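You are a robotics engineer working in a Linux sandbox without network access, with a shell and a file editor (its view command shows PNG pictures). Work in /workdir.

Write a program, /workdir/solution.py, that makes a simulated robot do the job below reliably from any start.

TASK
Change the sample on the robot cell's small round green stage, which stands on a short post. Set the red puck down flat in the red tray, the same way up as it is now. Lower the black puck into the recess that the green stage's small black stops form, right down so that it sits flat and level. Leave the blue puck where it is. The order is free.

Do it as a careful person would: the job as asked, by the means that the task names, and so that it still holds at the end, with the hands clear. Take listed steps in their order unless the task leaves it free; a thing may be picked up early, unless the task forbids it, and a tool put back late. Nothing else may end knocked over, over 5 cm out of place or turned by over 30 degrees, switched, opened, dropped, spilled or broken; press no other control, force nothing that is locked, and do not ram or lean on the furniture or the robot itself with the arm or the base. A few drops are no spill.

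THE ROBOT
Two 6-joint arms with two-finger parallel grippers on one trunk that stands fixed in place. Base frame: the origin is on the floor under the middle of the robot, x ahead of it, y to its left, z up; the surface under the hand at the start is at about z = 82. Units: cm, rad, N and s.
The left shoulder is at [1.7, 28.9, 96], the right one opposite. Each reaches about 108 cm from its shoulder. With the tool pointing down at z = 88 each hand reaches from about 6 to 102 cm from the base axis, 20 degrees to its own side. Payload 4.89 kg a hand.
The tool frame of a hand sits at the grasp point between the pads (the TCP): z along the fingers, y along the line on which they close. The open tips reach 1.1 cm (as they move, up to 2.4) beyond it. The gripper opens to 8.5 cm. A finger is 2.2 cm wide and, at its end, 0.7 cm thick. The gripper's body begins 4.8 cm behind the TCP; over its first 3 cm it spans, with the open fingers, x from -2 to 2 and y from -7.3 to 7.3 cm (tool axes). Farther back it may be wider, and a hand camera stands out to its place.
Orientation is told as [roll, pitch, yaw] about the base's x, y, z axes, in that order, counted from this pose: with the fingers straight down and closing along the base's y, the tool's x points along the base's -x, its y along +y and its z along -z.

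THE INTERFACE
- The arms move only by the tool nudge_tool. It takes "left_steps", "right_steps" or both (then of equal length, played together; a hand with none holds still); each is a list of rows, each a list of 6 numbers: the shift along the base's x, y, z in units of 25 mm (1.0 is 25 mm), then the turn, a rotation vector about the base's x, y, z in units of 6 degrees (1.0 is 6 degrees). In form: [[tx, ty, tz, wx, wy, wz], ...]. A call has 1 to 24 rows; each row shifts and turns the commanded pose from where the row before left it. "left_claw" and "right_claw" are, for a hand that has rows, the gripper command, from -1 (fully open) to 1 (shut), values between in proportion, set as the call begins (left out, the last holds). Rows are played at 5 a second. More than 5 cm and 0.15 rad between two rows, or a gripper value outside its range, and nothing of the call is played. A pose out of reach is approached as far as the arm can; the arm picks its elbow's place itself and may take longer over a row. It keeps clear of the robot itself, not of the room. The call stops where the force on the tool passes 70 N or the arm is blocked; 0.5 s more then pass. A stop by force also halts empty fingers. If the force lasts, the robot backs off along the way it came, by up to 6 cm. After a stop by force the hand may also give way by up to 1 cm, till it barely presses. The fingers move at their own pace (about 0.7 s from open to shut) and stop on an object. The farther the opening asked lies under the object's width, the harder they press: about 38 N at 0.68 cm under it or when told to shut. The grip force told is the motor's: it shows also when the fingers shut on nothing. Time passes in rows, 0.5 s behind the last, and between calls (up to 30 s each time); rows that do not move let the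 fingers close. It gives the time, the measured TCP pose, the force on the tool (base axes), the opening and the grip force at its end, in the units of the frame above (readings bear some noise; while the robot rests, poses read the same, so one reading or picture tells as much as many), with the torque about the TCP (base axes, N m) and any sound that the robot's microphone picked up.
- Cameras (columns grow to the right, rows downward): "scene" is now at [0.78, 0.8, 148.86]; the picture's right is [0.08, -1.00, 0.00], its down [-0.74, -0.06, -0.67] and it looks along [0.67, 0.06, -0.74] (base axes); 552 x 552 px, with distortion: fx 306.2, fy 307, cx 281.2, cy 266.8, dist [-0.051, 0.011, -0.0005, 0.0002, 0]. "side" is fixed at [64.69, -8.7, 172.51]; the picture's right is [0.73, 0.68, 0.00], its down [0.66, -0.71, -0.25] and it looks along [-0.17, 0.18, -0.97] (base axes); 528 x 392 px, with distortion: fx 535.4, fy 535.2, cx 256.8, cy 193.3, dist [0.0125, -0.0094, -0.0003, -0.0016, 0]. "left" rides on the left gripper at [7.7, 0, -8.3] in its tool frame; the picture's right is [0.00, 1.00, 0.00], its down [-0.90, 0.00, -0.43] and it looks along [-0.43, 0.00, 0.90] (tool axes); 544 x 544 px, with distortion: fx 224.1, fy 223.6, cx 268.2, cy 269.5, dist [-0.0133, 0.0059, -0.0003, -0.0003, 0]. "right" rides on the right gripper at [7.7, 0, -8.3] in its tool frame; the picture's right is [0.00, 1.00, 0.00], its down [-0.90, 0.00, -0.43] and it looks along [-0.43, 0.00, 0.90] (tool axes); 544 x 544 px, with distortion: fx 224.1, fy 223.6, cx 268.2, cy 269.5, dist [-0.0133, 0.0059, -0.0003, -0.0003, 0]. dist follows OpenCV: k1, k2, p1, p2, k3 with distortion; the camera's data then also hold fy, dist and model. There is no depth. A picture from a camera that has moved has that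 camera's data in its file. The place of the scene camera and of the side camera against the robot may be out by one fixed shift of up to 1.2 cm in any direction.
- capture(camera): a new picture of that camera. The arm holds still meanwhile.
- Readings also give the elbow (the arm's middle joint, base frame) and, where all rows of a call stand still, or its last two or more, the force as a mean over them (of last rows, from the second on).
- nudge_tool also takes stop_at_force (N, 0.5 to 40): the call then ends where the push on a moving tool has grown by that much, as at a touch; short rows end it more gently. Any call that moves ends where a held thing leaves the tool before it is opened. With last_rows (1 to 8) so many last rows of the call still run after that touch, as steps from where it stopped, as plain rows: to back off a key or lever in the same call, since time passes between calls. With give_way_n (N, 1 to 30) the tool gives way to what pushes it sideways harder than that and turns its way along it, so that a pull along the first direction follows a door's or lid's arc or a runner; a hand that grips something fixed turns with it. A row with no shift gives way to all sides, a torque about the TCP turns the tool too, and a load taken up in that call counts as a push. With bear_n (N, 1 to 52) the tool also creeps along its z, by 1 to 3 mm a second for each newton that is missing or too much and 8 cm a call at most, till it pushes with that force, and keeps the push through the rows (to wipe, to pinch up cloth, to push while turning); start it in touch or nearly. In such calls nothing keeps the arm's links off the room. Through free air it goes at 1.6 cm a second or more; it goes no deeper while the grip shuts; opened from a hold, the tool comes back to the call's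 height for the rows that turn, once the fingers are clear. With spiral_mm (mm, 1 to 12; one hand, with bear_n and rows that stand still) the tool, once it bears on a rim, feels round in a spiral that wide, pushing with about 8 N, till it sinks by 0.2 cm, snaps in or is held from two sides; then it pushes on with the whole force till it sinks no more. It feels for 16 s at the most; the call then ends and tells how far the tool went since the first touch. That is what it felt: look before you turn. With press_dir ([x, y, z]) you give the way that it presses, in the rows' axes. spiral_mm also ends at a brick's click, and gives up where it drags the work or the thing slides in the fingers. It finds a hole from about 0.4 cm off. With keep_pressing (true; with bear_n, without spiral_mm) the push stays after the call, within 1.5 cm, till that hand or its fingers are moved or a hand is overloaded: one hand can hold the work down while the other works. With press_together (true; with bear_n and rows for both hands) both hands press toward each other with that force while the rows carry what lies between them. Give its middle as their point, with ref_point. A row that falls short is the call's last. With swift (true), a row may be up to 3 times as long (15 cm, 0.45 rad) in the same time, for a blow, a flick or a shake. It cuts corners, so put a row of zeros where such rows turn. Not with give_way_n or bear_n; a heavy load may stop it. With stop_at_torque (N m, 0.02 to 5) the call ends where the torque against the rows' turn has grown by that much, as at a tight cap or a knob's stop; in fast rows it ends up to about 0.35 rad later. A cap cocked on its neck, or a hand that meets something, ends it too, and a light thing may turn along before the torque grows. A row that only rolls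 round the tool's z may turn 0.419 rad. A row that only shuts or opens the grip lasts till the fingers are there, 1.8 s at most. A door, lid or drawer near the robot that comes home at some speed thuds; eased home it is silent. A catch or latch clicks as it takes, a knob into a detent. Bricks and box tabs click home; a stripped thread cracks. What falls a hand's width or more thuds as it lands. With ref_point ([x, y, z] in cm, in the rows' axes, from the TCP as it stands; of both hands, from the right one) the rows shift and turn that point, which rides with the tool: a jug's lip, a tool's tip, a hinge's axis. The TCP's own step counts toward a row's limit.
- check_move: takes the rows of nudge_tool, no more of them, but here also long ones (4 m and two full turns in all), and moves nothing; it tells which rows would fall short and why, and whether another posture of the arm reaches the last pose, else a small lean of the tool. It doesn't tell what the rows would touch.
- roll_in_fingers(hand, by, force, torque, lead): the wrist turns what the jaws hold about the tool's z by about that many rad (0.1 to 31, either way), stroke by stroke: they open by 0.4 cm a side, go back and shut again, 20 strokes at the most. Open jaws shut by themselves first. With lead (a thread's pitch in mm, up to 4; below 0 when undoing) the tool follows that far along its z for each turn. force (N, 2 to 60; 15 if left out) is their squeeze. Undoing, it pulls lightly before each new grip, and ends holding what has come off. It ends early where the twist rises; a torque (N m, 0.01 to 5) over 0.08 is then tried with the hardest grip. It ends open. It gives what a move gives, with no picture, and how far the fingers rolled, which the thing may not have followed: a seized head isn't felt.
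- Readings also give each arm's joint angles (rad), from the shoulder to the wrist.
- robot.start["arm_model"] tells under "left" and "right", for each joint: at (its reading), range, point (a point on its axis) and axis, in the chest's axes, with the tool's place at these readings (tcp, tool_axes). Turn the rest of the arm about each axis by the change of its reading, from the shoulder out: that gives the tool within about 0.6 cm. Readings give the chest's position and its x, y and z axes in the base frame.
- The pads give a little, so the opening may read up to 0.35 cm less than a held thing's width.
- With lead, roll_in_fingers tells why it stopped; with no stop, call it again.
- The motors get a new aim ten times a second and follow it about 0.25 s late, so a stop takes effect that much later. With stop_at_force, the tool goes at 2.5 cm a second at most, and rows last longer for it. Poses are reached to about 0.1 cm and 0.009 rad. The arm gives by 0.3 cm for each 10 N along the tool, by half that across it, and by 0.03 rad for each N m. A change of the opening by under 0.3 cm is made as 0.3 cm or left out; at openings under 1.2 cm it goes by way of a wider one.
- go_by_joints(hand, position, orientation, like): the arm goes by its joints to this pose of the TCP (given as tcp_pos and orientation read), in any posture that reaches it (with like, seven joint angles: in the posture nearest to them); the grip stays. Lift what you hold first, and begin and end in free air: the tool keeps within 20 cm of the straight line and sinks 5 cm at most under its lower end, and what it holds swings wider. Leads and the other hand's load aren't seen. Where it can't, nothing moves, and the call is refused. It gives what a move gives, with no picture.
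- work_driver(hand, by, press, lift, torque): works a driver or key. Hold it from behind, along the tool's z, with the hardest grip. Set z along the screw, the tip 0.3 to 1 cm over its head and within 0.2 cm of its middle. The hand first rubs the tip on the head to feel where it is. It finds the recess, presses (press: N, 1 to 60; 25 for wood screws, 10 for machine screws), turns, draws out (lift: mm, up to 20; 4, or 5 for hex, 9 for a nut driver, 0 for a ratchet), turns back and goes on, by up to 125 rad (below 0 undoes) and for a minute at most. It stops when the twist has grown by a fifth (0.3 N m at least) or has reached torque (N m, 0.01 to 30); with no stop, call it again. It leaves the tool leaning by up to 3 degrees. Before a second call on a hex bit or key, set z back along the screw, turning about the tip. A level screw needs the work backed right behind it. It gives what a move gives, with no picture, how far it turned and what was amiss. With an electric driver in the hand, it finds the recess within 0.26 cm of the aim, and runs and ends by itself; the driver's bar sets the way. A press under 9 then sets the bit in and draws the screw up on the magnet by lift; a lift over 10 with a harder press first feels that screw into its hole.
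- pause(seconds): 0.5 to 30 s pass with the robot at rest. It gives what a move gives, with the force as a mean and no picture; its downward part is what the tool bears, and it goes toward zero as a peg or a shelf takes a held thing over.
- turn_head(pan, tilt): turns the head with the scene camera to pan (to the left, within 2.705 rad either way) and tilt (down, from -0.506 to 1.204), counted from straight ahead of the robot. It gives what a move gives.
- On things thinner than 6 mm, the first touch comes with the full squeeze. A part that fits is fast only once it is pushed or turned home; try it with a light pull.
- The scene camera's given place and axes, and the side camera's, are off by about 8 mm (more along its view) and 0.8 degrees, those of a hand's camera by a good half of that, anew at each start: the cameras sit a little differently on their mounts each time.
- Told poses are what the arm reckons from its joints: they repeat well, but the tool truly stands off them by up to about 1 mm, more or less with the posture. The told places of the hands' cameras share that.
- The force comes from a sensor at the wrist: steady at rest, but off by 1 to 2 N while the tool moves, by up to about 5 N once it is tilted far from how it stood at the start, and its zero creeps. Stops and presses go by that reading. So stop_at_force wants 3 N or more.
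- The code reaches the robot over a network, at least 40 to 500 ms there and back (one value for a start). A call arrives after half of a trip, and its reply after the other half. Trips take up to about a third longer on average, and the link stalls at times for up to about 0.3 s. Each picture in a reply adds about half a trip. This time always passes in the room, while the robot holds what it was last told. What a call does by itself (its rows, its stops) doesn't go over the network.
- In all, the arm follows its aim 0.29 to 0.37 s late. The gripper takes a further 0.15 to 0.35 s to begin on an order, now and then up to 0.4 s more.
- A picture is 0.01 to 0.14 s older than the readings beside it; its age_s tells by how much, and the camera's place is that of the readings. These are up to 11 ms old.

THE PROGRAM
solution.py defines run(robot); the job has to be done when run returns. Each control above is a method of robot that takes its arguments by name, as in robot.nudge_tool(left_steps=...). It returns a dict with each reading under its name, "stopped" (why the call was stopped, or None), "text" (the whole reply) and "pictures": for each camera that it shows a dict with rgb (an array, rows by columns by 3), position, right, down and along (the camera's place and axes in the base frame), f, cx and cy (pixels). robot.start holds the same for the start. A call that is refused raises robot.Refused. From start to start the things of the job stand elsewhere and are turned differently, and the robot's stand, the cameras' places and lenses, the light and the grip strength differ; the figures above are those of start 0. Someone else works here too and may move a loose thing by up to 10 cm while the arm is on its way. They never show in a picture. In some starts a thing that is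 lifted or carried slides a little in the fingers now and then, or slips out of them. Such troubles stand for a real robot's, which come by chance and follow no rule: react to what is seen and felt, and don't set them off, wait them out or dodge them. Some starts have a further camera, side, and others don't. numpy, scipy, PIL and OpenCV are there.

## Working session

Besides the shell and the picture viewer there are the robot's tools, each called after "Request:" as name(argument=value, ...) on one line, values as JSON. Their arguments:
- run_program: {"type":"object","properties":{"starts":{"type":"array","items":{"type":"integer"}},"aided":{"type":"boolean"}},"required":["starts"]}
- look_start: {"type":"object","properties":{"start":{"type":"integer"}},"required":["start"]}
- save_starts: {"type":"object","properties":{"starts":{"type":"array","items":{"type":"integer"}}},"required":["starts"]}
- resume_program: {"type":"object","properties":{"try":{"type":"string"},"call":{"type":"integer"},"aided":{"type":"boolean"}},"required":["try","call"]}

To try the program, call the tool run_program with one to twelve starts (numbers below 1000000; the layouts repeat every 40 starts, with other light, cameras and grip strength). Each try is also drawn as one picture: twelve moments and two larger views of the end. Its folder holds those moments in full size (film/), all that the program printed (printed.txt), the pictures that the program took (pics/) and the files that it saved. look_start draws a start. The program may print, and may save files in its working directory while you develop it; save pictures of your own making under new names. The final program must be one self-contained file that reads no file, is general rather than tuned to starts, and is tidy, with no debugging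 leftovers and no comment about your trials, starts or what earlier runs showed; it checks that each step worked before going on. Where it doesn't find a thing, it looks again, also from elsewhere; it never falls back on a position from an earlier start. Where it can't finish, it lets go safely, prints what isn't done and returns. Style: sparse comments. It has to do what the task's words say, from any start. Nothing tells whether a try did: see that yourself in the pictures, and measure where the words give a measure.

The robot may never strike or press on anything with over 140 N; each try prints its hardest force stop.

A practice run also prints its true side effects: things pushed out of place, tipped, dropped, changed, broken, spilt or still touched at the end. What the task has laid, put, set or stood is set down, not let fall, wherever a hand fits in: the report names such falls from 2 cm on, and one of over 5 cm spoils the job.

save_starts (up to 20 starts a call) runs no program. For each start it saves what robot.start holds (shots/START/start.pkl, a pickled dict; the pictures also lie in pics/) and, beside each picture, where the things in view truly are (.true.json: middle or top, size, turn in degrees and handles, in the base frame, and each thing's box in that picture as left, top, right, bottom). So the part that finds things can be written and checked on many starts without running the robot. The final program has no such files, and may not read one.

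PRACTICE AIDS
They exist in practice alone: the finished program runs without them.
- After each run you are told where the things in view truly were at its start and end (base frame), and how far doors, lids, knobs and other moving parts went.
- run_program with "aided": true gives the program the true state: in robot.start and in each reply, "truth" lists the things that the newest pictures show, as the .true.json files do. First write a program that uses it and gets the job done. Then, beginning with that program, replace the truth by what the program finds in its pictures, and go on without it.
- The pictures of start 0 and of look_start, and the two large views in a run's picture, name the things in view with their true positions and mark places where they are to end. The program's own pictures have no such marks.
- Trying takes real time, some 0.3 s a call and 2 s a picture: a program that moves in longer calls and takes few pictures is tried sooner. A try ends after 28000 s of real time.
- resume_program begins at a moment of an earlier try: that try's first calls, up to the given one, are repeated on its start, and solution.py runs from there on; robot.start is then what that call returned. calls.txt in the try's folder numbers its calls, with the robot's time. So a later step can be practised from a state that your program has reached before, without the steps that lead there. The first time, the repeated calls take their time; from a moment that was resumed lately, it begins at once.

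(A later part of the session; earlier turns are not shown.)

```bash
cd /workdir && ls runs | tail -20 && cat build.sh && wc -l src/*.py && cat src/a_geom.py
```

```text
004_start22
005_start22
006_start0
006_start2
007_start1
007_start11
007_start12
007_start13
007_start14
007_start15
007_start3
007_start5
007_start6
007_start7
007_start8
007_start9
008_start16
008_start17
008_start18
008_start6
#!/bin/sh
cd /workdir; cat src/a_geom.py src/b_vision.py src/c_job.py ${1:+src/$1.py} > solution.py; python -m py_compile solution.py && wc -l solution.py
  377 src/a_geom.py
  393 src/b_vision.py
  384 src/c_job.py
  126 src/d_collect.py
   51 src/d_spy.py
  343 src/old_b_vision.py
 1674 total
"""Change the sample on the green stage: red puck into the red tray, black puck into the recess.

Lengths are cm. A hand pose is (x, y, z, yaw, lean); lean tips the tool about the line on which
the fingers close. A solid is an upright prism (x, y, yaw, half x, half y, rounding, foot, top).
"""
import heapq
from contextlib import suppress

import cv2
import numpy as np
from scipy.optimize import least_squares
from scipy.spatial.transform import Rotation

HANDS = ("left", "right")
CHANNELS = ("red", "green", "blue")
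UP = np.array([0.0, 0.0, 1.0])
TOOL_DOWN = np.diag([-1.0, 1.0, -1.0])

TABLE_Z = 82.0
PUCK_R, PUCK_H, PUCK_RING, PUCK_BEVEL = 2.0, 2.5, 1.59, 0.033
STAGE_RISE, STAGE_R, STAGE_THICK, STOP_H, RECESS_PLAY = 8.0, 3.6, 0.65, 0.6, 0.3
TRAY_HALF, TRAY_H, TRAY_WALL, TRAY_FLOOR = np.array([7.0, 4.25]), 2.5, 0.5, 0.4
SLOT_PITCH = 4.0
LOOSE_H = 3.4

# The cell's fittings as boxes (x0, x1, y0, y1, foot, top), measured from the foot of the stage;
# x runs along the table's slots, away from the control panel.
FITTINGS = np.array([
    [-26.3, 40.3, -50.0, -25.8, 0.0, 0.9],      # conveyor: base plate
    [-8.4, -2.0, -41.0, -28.4, 0.0, 16.2],      # supports and motor
    [2.5, 9.5, -41.0, -28.6, 0.0, 11.0],
    [1.8, 10.4, -41.0, -27.3, 9.8, 18.7],
    [14.4, 17.1, -31.0, -27.9, 0.0, 20.0],
    [19.2, 24.8, -41.0, -29.0, 0.0, 18.3],
    [-15.5, 34.0, -43.0, -31.5, 18.5, 23.2],    # belt
    [-14.5, 4.5, -38.5, -33.6, 22.0, 27.4],     # pusher and its hoses
    [-3.0, 12.0, -50.0, -36.0, 0.0, 28.5],
    [-23.5, -14.2, -46.5, -32.4, 0.0, 29.0],    # columns
    [31.0, 40.0, -47.0, -32.4, 0.0, 24.0],
    [-21.5, -15.0, -12.0, -8.4, 0.0, 12.3],     # sensors
    [-25.0, -18.2, -22.7, -19.0, 0.0, 13.4],
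    [-28.0, -21.5, -1.7, 2.0, 0.0, 13.4],
    [-20.7, -14.4, 8.8, 12.7, 0.0, 11.3],
    [-31.0, -22.0, 19.0, 50.0, 0.0, 17.0],
    [-22.0, 8.0, 33.0, 62.0, 0.0, 23.0],        # second stage and funnel
    [8.0, 36.0, 40.0, 64.0, 0.0, 34.0],         # cabinet
    [28.0, 52.0, 9.0, 34.0, 0.0, 75.0],         # the cell's robot
    [4.0, 30.0, 14.0, 29.0, 59.0, 85.0],
    [7.0, 15.0, 18.0, 25.2, 42.0, 60.0],
    [20.4, 40.5, -18.5, -4.2, 0.0, 3.5],        # teach pendant
    [-4.1, 4.1, -4.1, 4.1, 0.0, 0.7],           # foot of the stage
])
WORK_AREA = (-16.0, 27.0, -26.0, 8.0)
TABLE_AREA = (-31.0, 45.0, -31.0, 32.0)

UPPER_ARM, FOREARM, UPPER_OFFSET, WRIST_OFFSET, WRIST_LINK, HAND_LENGTH = 42.5, 39.2, 13.8, 13.3, 10.0, 24.2
MAX_STRETCH, MAX_TWIST, MAX_LEAN = 80.6, 2.75, 1.15
CAMERA_AT = np.array([7.7, 0.0, -8.3])
CAMERA_AXES = np.array([[0.0, -0.903, -0.43], [1.0, 0.0, 0.0], [0.0, -0.43, 0.903]])
FULL_OPEN, OPENINGS, SHUT, GRIP_DEPTH = 8.5, (5.5, 4.8), 2.8, 1.5
SAFE_Z, PARK, HOVER = 122.0, np.array([32.0, 38.0, 126.0, 0.0, 0.0]), 5.0
ROOM_ENOUGH = 1.5
FAINT, SURE = 0.2, 0.33


class Trouble(Exception):
    """A step did not work out; the job goes on from a fresh look."""


def unit(v):
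    return v / (np.linalg.norm(v, axis=-1, keepdims=True) + 1e-9)


def wrap(angle):
    return (angle + np.pi) % (2 * np.pi) - np.pi


def heading(angle):
    return np.stack([np.cos(angle), np.sin(angle), np.zeros_like(angle)], -1)


def turn_z(angle):
    return Rotation.from_rotvec([0.0, 0.0, angle]).as_matrix()


def grid(*axes):
    return np.stack(np.meshgrid(*axes, indexing="ij"), -1).reshape(-1, len(axes))


def raised(poses, by):
    return poses + np.array([0.0, 0.0, by, 0.0, 0.0])


def tool_axes(poses):
    ahead, side = heading(poses[..., 3]), heading(poses[..., 3] + np.pi / 2)
    along = ahead * np.sin(poses[..., 4:]) - UP * np.cos(poses[..., 4:])
    return np.stack([np.cross(side, along), side, along], -1)


def gap(points, solids):
    """Signed distance from each point to the nearest solid."""
    x, y, z = (np.asarray(points[..., k], np.float32) for k in range(3))
    least = np.full(x.shape, 99.0, np.float32)
    for cx, cy, yaw, hx, hy, rounding, foot, top in np.asarray(solids, np.float32):
        c, s = np.cos(yaw), np.sin(yaw)
        u, v = abs((x - cx) * c + (y - cy) * s) - hx, abs((y - cy) * c - (x - cx) * s) - hy
        flat = np.hypot(np.maximum(u, 0), np.maximum(v, 0)) + np.minimum(np.maximum(u, v), 0) - rounding
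        tall = np.maximum(foot - z, z - top)
        outside = np.hypot(np.maximum(flat, 0), np.maximum(tall, 0))
        least = np.minimum(least, outside + np.minimum(np.maximum(flat, tall), 0))
    return least


def in_sight(eye, points, solids):
    steps = np.linspace(0.03, 0.9, 30)[:, None]
    rays = points[..., None, :] + (eye - points)[..., None, :] * steps
    return gap(rays, solids).min(-1) > 0.1


def floor_under(points, solids, ceiling):
    """The height of the table, or of the highest solid below the ceiling, at each point."""
    floors = np.array(points[..., 2])
    for solid in solids:
        if solid[7] < ceiling + 1:
            covered = gap(points, [[*solid[:6], -999, 999]]) < 0
            floors[covered] = np.maximum(floors[covered], min(solid[7], ceiling))
    return floors


def slab(top):
    return [0, 0, 0, 300, 300, 0, 0, top]


def tip_reach(width):
    return np.sqrt(5.715 ** 2 - (width / 2 - 0.51) ** 2) - 3.28


def finger_balls(width):
    """The fingers' ends as balls (x, y, z, radius) in the tool frame."""
    tip, pad = tip_reach(width), width / 2
    balls = [(x, pad + 0.35, tip - back, 0.4) for x in (-0.8, 0, 0.8) for back in (0.35, 1.1)]
    balls += [(x, pad + 0.55, tip - back, 0.68) for x in (-0.55, 0.55) for back in (2.0, 3.1)]
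    return np.array(balls + [(x, -y, z, r) for x, y, z, r in balls])


def gripper_balls(width):
    """The rest of the hand, with its camera, as balls in the tool frame."""
    tip, pad = tip_reach(width), width / 2
    balls = [(x, pad + 1.0, tip - 4.8, 1.2) for x in (-0.7, 0.7)]
    for t in (0.0, 0.33, 0.67, 1.0):
        balls.append((0, (pad + 1.8) * (1 - t) + 5.9 * t, (tip - 5.4) * (1 - t) - 8.2 * t, 1.55))
    balls += [(0, 2.3, -6.8, 2.1), (-4.5, 0.7, -9.7, 1.5), (-4.5, 0.7, -12.0, 1.5)]
    balls += [(x, -y, z, r) for x, y, z, r in balls]
    balls += [(0, 0, -6.8, 2.1), (8.15, 0, -9.4, 2.1), (5.4, 0, -11.2, 1.1), (0, 0, -10.5, 3.8), (0, 0, -13.5, 4.0)]
    return np.array(balls + [(0, 0, -back, 4.3) for back in (16.5, 19.5, 22.5, 26.0)])


def rim_basis(axis):
    first = unit(np.cross(axis, [0.0, 1.0, 0.0] if abs(axis[1]) < 0.8 else UP))
    return first, np.cross(axis, first)


def ring(axis, count):
    first, second = rim_basis(axis)
    angles = np.linspace(0, 2 * np.pi, count, endpoint=False)[:, None]
    return first * np.cos(angles) + second * np.sin(angles)


class Puck:
    """A puck's middle and the direction of its top face."""

    def __init__(self, centre, axis=UP):
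        self.centre, self.axis = np.array(centre, float), unit(np.array(axis, float))

    @property
    def tilt(self):
        return np.arccos(min(abs(self.axis[2]), 1.0))

    @property
    def lying(self):
        return self.tilt > np.pi / 4

    @property
    def half_height(self):
        return PUCK_H / 2 * np.cos(self.tilt) + PUCK_R * np.sin(self.tilt)

    def rim(self):
        return self.centre + ring(self.axis, 8) * PUCK_R

    def solids(self):
        x, y, z = self.centre
        shape = (np.arctan2(self.axis[1], self.axis[0]), PUCK_H / 2, PUCK_R, 0) if self.lying else (0, 0, 0, PUCK_R)
        return [[x, y, *shape, z - self.half_height, z + self.half_height]]

    def balls(self):
        rims = [self.centre + ring(self.axis, 8) * (PUCK_R - 0.2) + self.axis * end for end in (-1.05, 1.05)]
        return np.c_[np.concatenate(rims), np.full(16, 0.3)]

    def seen_from(self, origin, axes):
        return Puck((self.centre - origin) @ axes, self.axis @ axes)

    def placed(self, origin, axes):
        return Puck(origin + axes @ self.centre, axes @ self.axis)


class Tray:
    def __init__(self, foot, yaw):
        self.foot, self.yaw = np.array(foot, float), yaw

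    @property
    def centre(self):
        return self.foot + UP * TRAY_H / 2

    def rim(self):
        return self.foot + grid([-1, 0, 1], [-1, 1], [1]) * np.r_[TRAY_HALF, TRAY_H] @ turn_z(self.yaw).T

    def solids(self):
        walls = [[*self.foot[:2], self.yaw, *TRAY_HALF, 0, self.foot[2], self.foot[2] + TRAY_FLOOR]]
        for k in (0, 1):
            half = np.where(np.arange(2) == k, TRAY_WALL / 2, TRAY_HALF)
            for sign in (-1, 1):
                middle = self.foot + turn_z(self.yaw)[:, k] * sign * (TRAY_HALF[k] - TRAY_WALL / 2)
                walls.append([*middle[:2], self.yaw, *half, 0, self.foot[2], self.foot[2] + TRAY_H])
        return walls

    def inside(self, point):
        """How far a point lies within the walls."""
        return (TRAY_HALF - TRAY_WALL - abs((point - self.foot) @ turn_z(self.yaw))[:2]).min()


class Cell:
    """The foot of the stage and the direction of the table's slots."""

    def __init__(self, foot, yaw):
        self.foot, self.yaw = np.array(foot, float), yaw

    @property
    def seat(self):
        return self.foot + UP * STAGE_RISE

    def points(self, area, step, height=0.0):
        local = grid(np.arange(area[0], area[1], step), np.arange(area[2], area[3], step), [height])
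        return self.foot + local @ turn_z(self.yaw).T

    def fittings(self):
        middle = np.c_[FITTINGS[:, :2].mean(1), FITTINGS[:, 2:4].mean(1)] @ turn_z(self.yaw)[:2, :2].T
        half = (FITTINGS[:, [1, 3]] - FITTINGS[:, [0, 2]]) / 2
        ones = np.ones(len(FITTINGS))
        return np.c_[middle + self.foot[:2], ones * self.yaw, half, ones * 0, FITTINGS[:, 4:] + self.foot[2]].tolist()

    def stage(self):
        x, y, z = self.seat
        return [[x, y, 0, 0, 0, 1.4, self.foot[2], z], [x, y, 0, 0, 0, STAGE_R, z - STAGE_THICK, z + STOP_H]]


class Arm:
    """Reach and clearance of one arm, for many poses at a time."""

    def __init__(self, hand, start):
        model = start["arm_model"][hand]
        self.base = np.array(start["chest position"]) + np.array(model["point"][0]) @ np.array(start["chest axes"])
        self.inward = -np.sign(self.base[1])

    def bearing(self, point):
        way = point[..., :2] - self.base[:2]
        offset = np.arcsin(np.minimum(WRIST_OFFSET / np.linalg.norm(way, axis=-1), 1))
        return np.arctan2(way[..., 1], way[..., 0]) - self.inward * offset

    def unwind(self, poses):
        poses = np.array(poses, float)
        bearing = self.bearing(poses)
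        poses[..., 3] = bearing + wrap(poses[..., 3] - bearing)
        return poses

    def joints(self, poses):
        along = tool_axes(poses)[..., 2]
        wrist = poses[..., :3] - HAND_LENGTH * along
        bearing = self.bearing(wrist)
        left = heading(bearing + np.pi / 2)
        bend = wrist - WRIST_LINK * unit(np.cross(along, left))
        return wrist, bend, bend - self.inward * WRIST_OFFSET * left, bearing

    def spare_reach(self, poses):
        """Stretch left over; below zero where the arm cannot take the pose."""
        _, _, end, bearing = self.joints(poses)
        stretch = np.linalg.norm(end - self.base, axis=-1)
        fine = (abs(poses[..., 3] - bearing) < MAX_TWIST) & (stretch > 25)
        return np.where(fine, MAX_STRETCH - stretch, -9.0)

    def link_balls(self, poses):
        wrist, bend, end, bearing = self.joints(poses)
        left = heading(bearing + np.pi / 2)
        way = unit(end - self.base)
        stretch = np.minimum(np.linalg.norm(end - self.base, axis=-1, keepdims=True), UPPER_ARM + FOREARM)
        near = (UPPER_ARM ** 2 - FOREARM ** 2 + stretch ** 2) / (2 * stretch)
        elbow = self.base + way * near + np.cross(way, left) * np.sqrt(np.maximum(UPPER_ARM ** 2 - near ** 2, 0))
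        offset = self.inward * UPPER_OFFSET * left
        links = [(wrist, bend, np.linspace(0, 1.1, 4), 4.3), (bend, end, np.linspace(0.2, 1.2, 5), 4.4),
                 (end, elbow, np.linspace(0.08, 0.92, 10), 4.4), (elbow, elbow + offset, np.linspace(0, 1.1, 4), 6.0),
                 (elbow + offset, self.base + offset, np.linspace(0.1, 0.6, 5), 5.5)]
        centres = [a[:, None] + (b - a)[:, None] * t[:, None] for a, b, t, _ in links]
        return np.concatenate(centres, 1), np.concatenate([np.full(len(t), r) for _, _, t, r in links])

    def clearance(self, poses, width, solids, held=None, tip_solids=None):
        """Least gap to the solids; the fingertips and their load may be given solids of their own."""
        axes = tool_axes(poses)

        def least(balls, against):
            centres = poses[:, None, :3] + balls[:, :3] @ axes.transpose(0, 2, 1)
            return (gap(centres, against) - balls[:, 3]).min(1)

        tips = finger_balls(width) if held is None else np.r_[finger_balls(width), held.balls()]
        centres, radii = self.link_balls(poses)
        gaps = [least(tips, solids if tip_solids is None else tip_solids), least(gripper_balls(width), solids),
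                (gap(centres, solids) - radii - 0.5).min(1)]
        return np.where(self.spare_reach(poses) < 0, -9.0, np.min(gaps, 0))


def pose_distance(a, b):
    return np.linalg.norm((a - b) * [1, 1, 1, 9, 20], axis=-1)


def line(start, goal, step):
    count = int(pose_distance(start, goal) / step) + 2
    return np.linspace(start, goal, count)


def find_path(start, goal, clearance, rng):
    """Shortest chain of straight moves that keeps a margin, or None."""
    ends = np.array([start, goal])
    near = [raised(ends, by) for by in (2.5, 5, 9, 14, 20)]
    near += [ends - np.c_[tool_axes(ends)[..., 2] * by, np.zeros((2, 2))] for by in (5, 10, 16)]
    between = start + rng.uniform(-0.1, 1.1, (300, 5)) * (goal - start)
    between += rng.normal(0, 1, (300, 5)) * [7, 7, 5, 0.4, 0.15] + [-3, 0, 6, 0, 0.05]
    pool = np.concatenate(near + [between])
    pool_gaps, end_gaps = clearance(pool), clearance(ends)
    for margin in (1.8, 1.0, 0.4):
        nodes = np.r_[ends, pool[pool_gaps > margin][:60]]
        to_goal = pose_distance(nodes, goal)
        queue, done, budget = [(0.0, 0.0, [0])], set(), 350
        while queue and budget:
            _, cost, chain = heapq.heappop(queue)
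            if chain[-1] in done:
                continue
            if len(chain) > 1:
                budget -= 1
                poses = line(nodes[chain[-2]], nodes[chain[-1]], 1.0)
                # The margin tapers off toward an end that is itself in close quarters.
                ramps = end_gaps - 0.15 + 0.25 * np.maximum(pose_distance(poses[:, None], ends) - 2, 0)
                if (clearance(poses) < np.minimum(margin, ramps.min(1))).any():
                    continue
            if chain[-1] == 1:
                return nodes[chain[1:]]
            done.add(chain[-1])
            for k, step in enumerate(pose_distance(nodes, nodes[chain[-1]]) + 3):
                if k not in done:
                    heapq.heappush(queue, (cost + step + 1.3 * to_goal[k], cost + step, chain + [k]))
    return None


def grip(lean):
    """The puck in the tool frame, held so that it stands top up at this lean and the tips clear the stops."""
    axis = np.array([-np.sin(lean), 0.0, -np.cos(lean)])
    height = STOP_H + 0.3 + (tip_reach(2 * PUCK_R) - GRIP_DEPTH) * abs(axis[2]) + 1.1 * abs(axis[0])
    return Puck(UP * GRIP_DEPTH + axis * np.sign(axis[2]) * (height - PUCK_H / 2), axis)


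def poses_for(held, puck):
    """The hand poses that bring a held puck to where this one is."""
    upright = np.arctan2(-held.axis[0], -held.axis[2])
    if puck.lying:
        turns = np.array([[0, -np.pi / 2], [np.pi, np.pi / 2]]) + [np.arctan2(puck.axis[1], puck.axis[0]), upright]
    else:
        turns = grid(np.radians(np.arange(0, 360, 10)), [upright + np.pi * (puck.axis[2] < 0)])
    poses = np.c_[np.tile(puck.centre, (len(turns), 1)), wrap(turns)]
    poses[:, :3] -= tool_axes(poses) @ held.centre
    return poses[abs(poses[:, 4]) < MAX_LEAN]
```

```bash
cd /workdir && cat src/b_vision.py
```

```text
class View:
    """One picture with its camera; width is the opening of the fingers that show in it."""

    def __init__(self, picture, width=None):
        self.told_eye = np.array(picture["position"], float)
        self.told_axes = np.stack([picture[k] for k in ("right", "down", "along")], 1)
        self.focal = np.array([picture["f"], picture.get("fy", picture["f"])])
        self.middle = np.array([picture["cx"], picture["cy"]])
        self.dist = picture.get("dist", np.zeros(5))
        self.width = width
        self.mount(np.zeros(6))
        rgb = np.asarray(picture["rgb"], np.float32) + 1
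        upper = rgb[:len(rgb) * 3 // 5:3, ::3].reshape(-1, 3)
        paleness = upper.min(1) / upper.max(1)
        self.rgb = rgb / np.median(upper[paleness >= np.median(paleness)], 0)
        self.images = {}

    def mount(self, error):
        """Correct the told place by a shift and a turn in the camera's own axes."""
        self.eye = self.told_eye + self.told_axes @ error[:3]
        self.axes = self.told_axes @ Rotation.from_rotvec(error[3:]).as_matrix()
        return self

    def excess(self, colour):
        weights = np.where(np.arange(3) == CHANNELS.index(colour), 1.0, -0.5).astype(np.float32)
        return cv2.GaussianBlur(self.rgb @ weights, (0, 0), 0.8)

    def image(self, colour):
        """A picture that is bright where things have this colour."""
        if colour not in self.images:
            rgb = cv2.GaussianBlur(self.rgb, (0, 0), 0.8)
            if colour == "black":
                self.images[colour] = -0.5 * np.log(rgb.max(2) + 0.08)
            else:
                k = CHANNELS.index(colour)
                excess = rgb[..., k] - np.delete(rgb, k, 2).max(2)
                self.images[colour] = np.sqrt(np.maximum(excess, 0) / np.maximum(rgb[..., k], 0.5) ** 0.5 + 0.05)
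        return self.images[colour]

    def edges(self, blur):
        """Edges as vectors at twice their angle, and thin dark lines; both are evened out to a strength near 1."""
        if blur not in self.images:
            shade = cv2.GaussianBlur(2 * np.sqrt(self.rgb + 0.05), (0, 0), blur)
            gx, gy = (cv2.Sobel(shade, cv2.CV_32F, *order, scale=1 / 8) for order in ((1, 0), (0, 1)))
            twice, bend = ((gx + 1j * gy) ** 2).mean(2), cv2.Laplacian(shade.mean(2), cv2.CV_32F)
            size, around = np.sqrt(abs(twice)) + 1e-6, disc(2.5 * blur).astype(np.uint8)
            twice /= size * (cv2.dilate(size, around) + 0.006 / blur ** 0.5)
            self.images[blur] = np.dstack([twice.real, twice.imag]), bend / (cv2.dilate(abs(bend), around) + 0.015)
        return self.images[blur]

    def scale(self, point):
        return self.focal[0] / max((point - self.eye) @ self.axes[:, 2], 1.0)

    def centred(self, point):
        return unit(point - self.eye) @ self.axes[:, 2] > 0.85 and self.scale(point) > 8

    def project(self, points):
        local = (points - self.eye) @ self.axes
        flat = np.clip(local[..., :2] / np.maximum(local[..., 2:], 0.01), -2, 2)
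        x, y = flat[..., 0], flat[..., 1]
        k1, k2, p1, p2, k3 = self.dist
        r2 = x * x + y * y
        radial = 1 + r2 * (k1 + r2 * (k2 + r2 * k3))
        bent = np.stack([x * radial + 2 * p1 * x * y + p2 * (r2 + 2 * x * x),
                         y * radial + 2 * p2 * x * y + p1 * (r2 + 2 * y * y)], -1)
        return bent * self.focal + self.middle

    def shows(self, points, solids=()):
        pixels = self.project(points)
        shown = ((pixels > 4) & (pixels < np.array(self.rgb.shape[1::-1]) - 5)).all(-1)
        if self.width is not None:
            shown &= past_fingers((pixels - self.middle) / self.focal, self.width)
        return shown & in_sight(self.eye, points, solids) if len(solids) else shown

    def coloured(self, colour, points):
        rgb = sample(cv2.GaussianBlur(self.rgb, (0, 0), 1.5), self.project(points))
        tint = np.ptp(rgb, axis=-1) / (rgb.max(-1) + 0.15)
        return tint < 0.22 if colour == "black" else (tint > 0.22) & (rgb.argmax(-1) == CHANNELS.index(colour))


def past_fingers(slopes, width):
    across, down = abs(slopes[..., 0]), slopes[..., 1]
    inner = width / 2 / 12.6
    return (down < 0.64) & ((down < 0.1 + 0.5 * np.maximum(across - inner - 0.15, 0)) | (across < inner + 0.12 * down - 0.02))


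def sample(image, pixels):
    flat = pixels.reshape(-1, 2).astype(np.float32)
    padded = np.resize(flat, (len(flat) // 512 + 1, 512, 2))
    values = cv2.remap(image, padded, None, cv2.INTER_LINEAR, borderMode=cv2.BORDER_REPLICATE)
    return values.reshape(-1, *image.shape[2:])[:len(flat)].reshape(pixels.shape[:-1] + image.shape[2:])


def disc(radius, size=None):
    size = int(np.ceil(size or radius))
    return (np.hypot(*np.mgrid[-size:size + 1, -size:size + 1]) <= radius).astype(np.float32)


class TopView:
    """A picture redrawn on a level plane."""

    def __init__(self, view, cell, area, step, height, solids=()):
        self.step = step
        self.points = cell.points(area, step, height).reshape(len(np.arange(area[0], area[1], step)), -1, 3)
        self.view, self.pixels = view, view.project(self.points)
        self.valid = view.shows(self.points).astype(np.float32)
        if len(solids):
            free = in_sight(view.eye, self.points[::3, ::3], solids).repeat(3, 0).repeat(3, 1)
            self.valid *= free[:self.valid.shape[0], :self.valid.shape[1]]

    def image(self, colour):
        return sample(self.view.image(colour), self.pixels)

    def mean(self, image, kernel):
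        """Mean of the shown pixels under the kernel, and the share of it that is shown."""
        share, total = (cv2.filter2D(i, -1, kernel / kernel.sum(), borderType=cv2.BORDER_CONSTANT)
                        for i in (self.valid, image * self.valid))
        return total / np.maximum(share, 0.02), share

    def contrast(self, image, inner, near, far):
        inside, shown = self.mean(image, disc(inner / self.step))
        outside, around = self.mean(image, disc(far / self.step) - disc(near / self.step, far / self.step))
        return np.where((shown > 0.55) & (around > 0.25), inside - outside, 0)

    def peaks(self, score, floor, count, points=None):
        tops = (score > floor) & (score >= cv2.dilate(score, disc(2.0 / self.step).astype(np.uint8)))
        order = np.argsort(-score[tops])[:count]
        return list(zip(score[tops][order], (self.points if points is None else points)[tops][order]))


def stage_guesses(view, cell, area):
    """Round green patches at the height of the stage, best first."""
    top = TopView(view, cell, area, 0.4, STAGE_RISE)
    green = top.contrast(np.minimum(top.image("green"), 0.65), STAGE_R, STAGE_R + 0.8, STAGE_R + 2.6)
    loaded = np.minimum(np.maximum(top.image("green"), top.image("red")), 0.65)
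    filled = top.contrast(loaded, STAGE_R, STAGE_R + 0.8, STAGE_R + 2.6)
    return top.peaks(np.where(green > 0.02, green + filled, 0).astype(np.float32), 0.12, 3)


def slot_direction(views, cell):
    """The direction of the table's slots that points away from the robot."""
    angles = np.radians(np.arange(-90, 90, 0.25)) + np.arctan2(cell.foot[1], cell.foot[0])
    power = np.zeros(len(angles))
    for view in views:
        top = TopView(view, cell, (-24, 24, -24, 24), 0.5, 0.0)
        dark, offsets = top.image("black"), (top.points - cell.foot)[top.valid > 0]
        ripple = np.clip(dark - top.mean(dark, disc(SLOT_PITCH / 0.5))[0], -0.3, 0.3)[top.valid > 0]
        ripple *= np.maximum(1 - (offsets ** 2).sum(1) / 24 ** 2, 0)
        phase = (offsets @ heading(angles + np.pi / 2).T * 2 * np.pi / SLOT_PITCH).astype(np.float32)
        power += np.hypot(ripple @ np.cos(phase), ripple @ np.sin(phase))
    return angles[power.argmax()]


def cylinder_outline(radius, height):
    """Gives the silhouette, as points and tangents in the body's axes, for an eye in those axes."""
    radial = ring(UP, 64)
    tangent = np.cross(UP, radial)

    def outline(eye):
        wall = radial @ eye > radius
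        parts = []
        for end in (-1, 1):
            keep = wall != (end * eye[2] > height / 2)
            parts.append(np.c_[radial[keep] * radius + UP * end * height / 2, tangent[keep]])
        count = int(10 * height / radius * np.linalg.norm(unit(eye)[:2]))
        for k in np.flatnonzero(wall != np.roll(wall, 1)):
            heights = np.linspace(-height / 2, height / 2, count + 2)[1:-1, None]
            parts.append(np.c_[radial[k] * radius + UP * heights, np.tile(UP, (count, 1))])
        return np.hsplit(np.concatenate(parts), 2)
    return outline


def box_outline(half):
    def outline(eye):
        parts = []
        for k in range(3):
            i, j = (k + 1) % 3, (k + 2) % 3
            for a, b in grid([-1, 1], [-1, 1]):
                if (a * eye[i] > half[i]) != (b * eye[j] > half[j]) and half[k] > 2:
                    edge = np.zeros((int(4 * half[k]), 6))
                    edge[:, k] = np.linspace(0.5 - half[k], half[k] - 0.5, len(edge))
                    edge[:, i], edge[:, j], edge[:, 3 + k] = a * half[i], b * half[j], 1
                    parts.append(edge)
        return np.hsplit(np.concatenate(parts), 2)
    return outline


def find_edges(image, pixels, normals, reach):
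    """Where the image falls most steeply along each outward normal, and by how much."""
    offsets = np.arange(-reach - 0.5, reach + 1, 0.5)
    line_points = pixels[:, None] + normals[:, None] * offsets[:, None]
    fall = sample(image, line_points - 1.25 * normals[:, None]) - sample(image, line_points + 1.25 * normals[:, None])
    before, at, after = fall[:, :-2], fall[:, 1:-1], fall[:, 2:]
    merit = np.where((at >= before) & (at > after), at, 0) * np.exp(-0.7 * (offsets[1:-1] / reach) ** 2)
    rows, best = np.arange(len(pixels)), merit.argmax(1)
    before, at, after = before[rows, best], at[rows, best], after[rows, best]
    shift = offsets[1:-1][best] + np.clip(0.25 * (after - before) / np.maximum(2 * at - before - after, 1e-6), -0.5, 0.5)
    return pixels + normals * shift[:, None], np.where(merit[rows, best] > 0, at, 0)


def fit_outline(view, image, outline, place, start, spread, reaches, solids):
    """Pull a body's silhouette onto the edges of an image in which it is bright.

    place(values) gives the body's middle and axes, start and spread are the values' prior, and
    reaches are the search lengths. Gives the values and the share of the silhouette on an edge.
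    """
    values, spread = np.array(start), np.array(spread)

    def pixels_of(points, trial):
        middle, axes = place(trial)
        return view.project(middle + points @ axes.T)

    def misses(trial):
        return ((pixels_of(points, trial) - edges) * normals).sum(1)[falls > 0.04]

    for reach in reaches:
        middle, axes = place(values)
        points, tangents = outline((view.eye - middle) @ axes)
        shown = view.shows(middle + points @ axes.T, solids)
        if shown.sum() < 16:
            return values, 0.0
        points, pixels = points[shown], pixels_of(points[shown], values)
        normals = unit(pixels_of(points + 0.05 * tangents[shown], values) - pixels)[:, ::-1] * [1, -1]
        normals *= np.sign(((pixels - view.project(middle)) * normals).sum(1))[:, None]
        span = max(2.0, round(reach * view.scale(middle)))
        edges, falls = find_edges(image, pixels, normals, span)
        for tolerance in np.maximum(0.7, span * np.array([0.5, 0.3, 0.2, 0.15])):
            miss = misses(values)
            slopes = np.stack([misses(values + 0.01 * step) - miss for step in np.diag(spread)], 1) / 0.01
            weights = 0.5 / (1 + (miss / tolerance) ** 2) ** 2
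            system = slopes.T @ (slopes * weights[:, None]) + np.eye(len(values))
            values = values - spread * np.linalg.solve(system, slopes.T @ (weights * miss) + (values - start) / spread)
    return values, (abs(misses(values)) < 1.3).sum() / max(shown.sum(), 0.5 * len(shown))


def find_stage(view, cell, area):
    """The seat of the stage as this view sees it, or None."""
    for _, guess in stage_guesses(view, cell, area):
        seat, support = fit_outline(view, view.excess("green"), cylinder_outline(STAGE_R, STAGE_THICK),
                                    lambda values: (values - UP * STAGE_THICK / 2, np.eye(3)), guess, [2, 2, 0.7],
                                    (1.0, 0.8, 0.5, 0.2), Puck(guess + UP * PUCK_H / 2).solids())
        if support > 0.65 and abs(seat[2] - guess[2]) < 2.5:
            return seat
    return None


def calibrate(sightings):
    """The seat of the stage and the error in a hand camera's mount, from sightings from several sides."""
    seen = [(view, (seat - view.eye) @ view.axes) for view, seat in sightings]
    start = np.r_[sightings[-1][1][:2], TABLE_Z + STAGE_RISE, np.zeros(6)]

    def misses(values):
        parts = [(values - start) / np.r_[9, 9, 0.03, [0.4] * 3, [0.006] * 3]]
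        for view, local in seen:
            view.mount(values[3:])
            parts.append(((values[:3] - view.eye) @ view.axes - local) / [0.04, 0.04, 0.03 + (local[2] / 75) ** 2])
        return np.concatenate(parts)

    values = least_squares(misses, start, loss="soft_l1", x_scale="jac").x
    return values[:3], values[3:], np.sqrt(np.mean(misses(values)[len(start):] ** 2))


def fit_tray(view, guess, solids):
    values, support = fit_outline(view, view.image("red"), box_outline(np.r_[TRAY_HALF, TRAY_H / 2] - 0.05),
                                  lambda values: (np.r_[values[:2], guess.centre[2]], turn_z(values[2])),
                                  np.r_[guess.centre[:2], guess.yaw], [2, 2, 0.3], (1.5, 1.0, 0.5, 0.25), solids)
    return Tray(np.r_[values[:2], guess.foot[2]], values[2]), support - 0.4


def find_tray(view, cell, solids):
    top = TopView(view, cell, TABLE_AREA, 0.4, TRAY_H / 2, solids)
    red = np.clip((top.image("red") - 0.33) / 0.1, 0, 1) * top.valid
    offsets = grid(*[np.arange(-24, 25) * 0.4] * 2, [0])
    guesses = []
    for yaw in np.radians(np.arange(0, 180, 10)):
        beyond = (abs(offsets @ turn_z(yaw))[:, :2] - TRAY_HALF).max(1).reshape(49, 49)
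        inside, around = np.float32(beyond < 0), np.float32((beyond >= 0) & (beyond < 2))
        score = cv2.filter2D(2 * red - top.valid, -1, inside) - cv2.filter2D(red, -1, around)
        guesses += [(share, point, yaw) for share, point in top.peaks(score / inside.sum(), 0.2, 1)]
    guesses.sort(key=lambda guess: -guess[0])
    fits = [fit_tray(view, Tray(point - UP * TRAY_H / 2, cell.yaw + yaw), solids) for _, point, yaw in guesses[:2]]
    return max(fits, key=lambda fit: fit[1], default=(None, 0.0))


def puck_edges(eye, centres, axes):
    """The edges that the eye sees of each puck, with tangents and weights, and the ring on its near face."""
    way = eye - centres
    face = axes * np.sign((way * axes).sum(1, keepdims=True))
    radial = way - face * (way * face).sum(1, keepdims=True)
    off_axis = np.linalg.norm(radial, axis=1, keepdims=True)
    flank, slant = np.arccos(PUCK_R / np.maximum(off_axis, PUCK_R)), off_axis / np.linalg.norm(way, axis=1)[:, None]
    rim = np.linspace(-np.pi, np.pi, 32, endpoint=False) + 0 * flank
    angles = np.c_[rim, flank * np.linspace(-0.9, 0.9, 14), flank * np.repeat([-1, 1], 3)][..., None]
    heights = np.r_[[1] * 32, [-1] * 14, [-0.6, 0.2, 0.6] * 2][:, None] * (PUCK_H / 2 - PUCK_BEVEL)
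    radii = PUCK_R - np.r_[[1.5] * 46, [0.5] * 6][:, None] * PUCK_BEVEL
    outward = np.cos(angles) * unit(radial)[:, None] + np.sin(angles) * np.cross(face, unit(radial))[:, None]
    tangents = np.cross(face[:, None], outward)
    tangents[:, 46:] = face[:, None]
    far_rim = np.clip(4 * np.sqrt(np.maximum(1 - slant ** 2, 0)) - 0.6, 0.1, 1)
    weights = np.c_[np.where(abs(rim) < flank, 0.6 * slant, far_rim), np.tile(flank / 1.5, 14), np.tile(slant * flank, 6)]
    grooves = (centres + face * (PUCK_H / 2 - 0.02))[:, None] + outward[:, :32] * PUCK_RING
    return centres[:, None] + face[:, None] * heights + outward * radii, tangents, weights, grooves


def puck_merit(view, colour, centres, axes, blur, solids=()):
    """For each pose, how well the outline meets edges of all directions, and how clearly the ring shows."""
    points, tangents, weights, grooves = puck_edges(view.eye, centres, axes)
    edges, lines = view.edges(blur)
    pixels = view.project(points)
    wanted = -(unit(view.project(points + 0.05 * tangents) - pixels) @ [1, 1j]) ** 2
    found = sample(edges, pixels) @ [1, 1j]
    hits = abs(found) * np.maximum((found * wanted.conj()).real / (abs(found) + 1e-6), 0) ** 3
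    if colour == "black":
        dark, outward = view.image(colour), 1.5 * unit(pixels - view.project(centres)[:, None])
        hits *= np.where(sample(dark, pixels - outward) > sample(dark, pixels + outward), 1, 0.55)
    shown = view.shows(points, solids) * weights
    shown /= np.maximum(shown.sum(1), 0.75 * weights.sum(1))[:, None]
    outline = (hits * shown).sum(1)
    # Slots and corners match a round outline in two or four directions only.
    angular = sum(abs(((hits - outline[:, None]) * wanted ** order * shown).sum(1)) for order in (1, 2))
    return outline - 0.7 * angular, sample(lines, view.project(grooves)).mean(1)


def refine_puck(view, colour, puck, freedoms, steps, cost=None):
    """Climb to the best match along the freedoms, each a shift and a change of the axis."""
    state = np.r_[puck.centre, puck.axis]
    moves = grid(*[np.arange(-2, 3)] * len(freedoms)) @ freedoms
    ring_weight = np.clip((view.scale(puck.centre) - 7) / 10, 0, 0.5)
    for step in steps:
        trials = state + moves * step
        trials[:, 3:] = unit(trials[:, 3:])
        coarse = step * view.scale(puck.centre) > 2
        outline, groove = puck_merit(view, colour, trials[:, :3], trials[:, 3:], 2.0 if coarse else 1.0)
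        merit = outline + groove * ring_weight * (not coarse) - (cost(trials) if cost else 0)
        state = trials[merit.argmax()]
    return Puck(state[:3], state[3:]), merit.max()


def fit_puck(view, colour, guess, solids, tilting=False):
    """Refine a guess at a resting puck, and tell how well it matches."""
    freedoms = list(np.eye(6)[:2])
    if tilting or guess.lying:
        turns = rim_basis(guess.axis) if tilting else [np.cross(UP, guess.axis)]
        freedoms += [np.r_[0, 0, 0, 0.5 * turn] for turn in turns]
    puck, _ = refine_puck(view, colour, guess, np.array(freedoms), (0.2, 0.12, 0.08, 0.05, 0.025))
    body = puck.centre + np.concatenate([ring(unit(view.eye - puck.centre), 12) * r for r in (0.6, 1.2)])
    matches = view.coloured(colour, body).mean() > 0.6
    return puck, puck_merit(view, colour, puck.centre[None], puck.axis[None], 1.0, solids)[0][0] * matches


def find_puck(view, colour, cell, solids, area, axes):
    """The best match for a puck that rests on the table or on a low solid, with one of these axes."""
    top = TopView(view, cell, area, 0.3, 0.0)
    floors = floor_under(top.points, solids, cell.seat[2])
    guesses = []
    for axis in axes:
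        centres = np.dstack([top.points[..., :2], floors + Puck(UP, axis).half_height])
        likely = view.shows(centres) & view.coloured(colour, centres) & (gap(centres, solids) > 1.1)
        score = np.zeros(likely.shape, np.float32)
        if likely.any():
            parts = np.array_split(centres[likely], likely.sum() // 4000 + 1)
            score[likely] = np.concatenate([puck_merit(view, colour, part, axis[None], 2.0)[0] for part in parts])
        guesses += [(merit, Puck(centre, axis)) for merit, centre in top.peaks(score, 0.08, 8, centres)]
    guesses.sort(key=lambda guess: -guess[0])
    fits = [fit_puck(view, colour, guess, solids) for _, guess in guesses[:8 + len(axes)]]
    return max(fits, key=lambda fit: fit[1], default=(None, 0.0))


def fit_held(view, frame, expected):
    """The puck in the fingers, in the tool frame: it may have slid and turned between the pads."""
    place, axes = frame
    before, side = expected.placed(place, axes), axes[:, 1]
    sight = unit(before.centre - view.eye)
    across, turn = np.cross(side, sight), np.cross(side, before.axis)
    pivot = -np.sign(sight @ before.axis) * PUCK_H / 2
    freedoms = np.array([np.r_[across, 0, 0, 0], np.r_[3 * sight, 0, 0, 0], 0.6 * np.r_[-pivot * turn, turn],
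                         np.r_[0.5 * side, 0, 0, 0]])

    def cost(trials):
        shift = trials[:, :3] - before.centre
        odds = np.c_[shift @ np.cross(side, UP) / 0.25, np.maximum(shift[:, 2] / 0.25, -shift[:, 2] / 0.8),
                     np.linalg.norm(trials[:, 3:] - before.axis, axis=1) / 0.08]
        return np.log1p(odds ** 2) @ [0.025, 0.025, 0.06] + 0.01 * (shift @ side / 0.1) ** 2

    trials = np.r_[before.centre, before.axis] + grid(np.arange(-1.5, 1.5, 0.08), *[np.arange(-0.6, 0.61, 0.1)] * 2) @ freedoms[:3]
    merit = puck_merit(view, None, trials[:, :3], unit(trials[:, 3:]), 2.0)[0] - cost(trials)
    starts = [before] + [Puck(trial[:3], trial[3:]) for trial in trials[np.argsort(-merit)[:3]]]
    puck, merit = max((refine_puck(view, None, start, freedoms, (0.05, 0.04, 0.025, 0.012), cost) for start in starts),
                      key=lambda fit: fit[1])
    held = puck.seen_from(place, axes)
    return Puck(held.centre * [1, 0, 1], held.axis * [1, 0, 1]), merit
```

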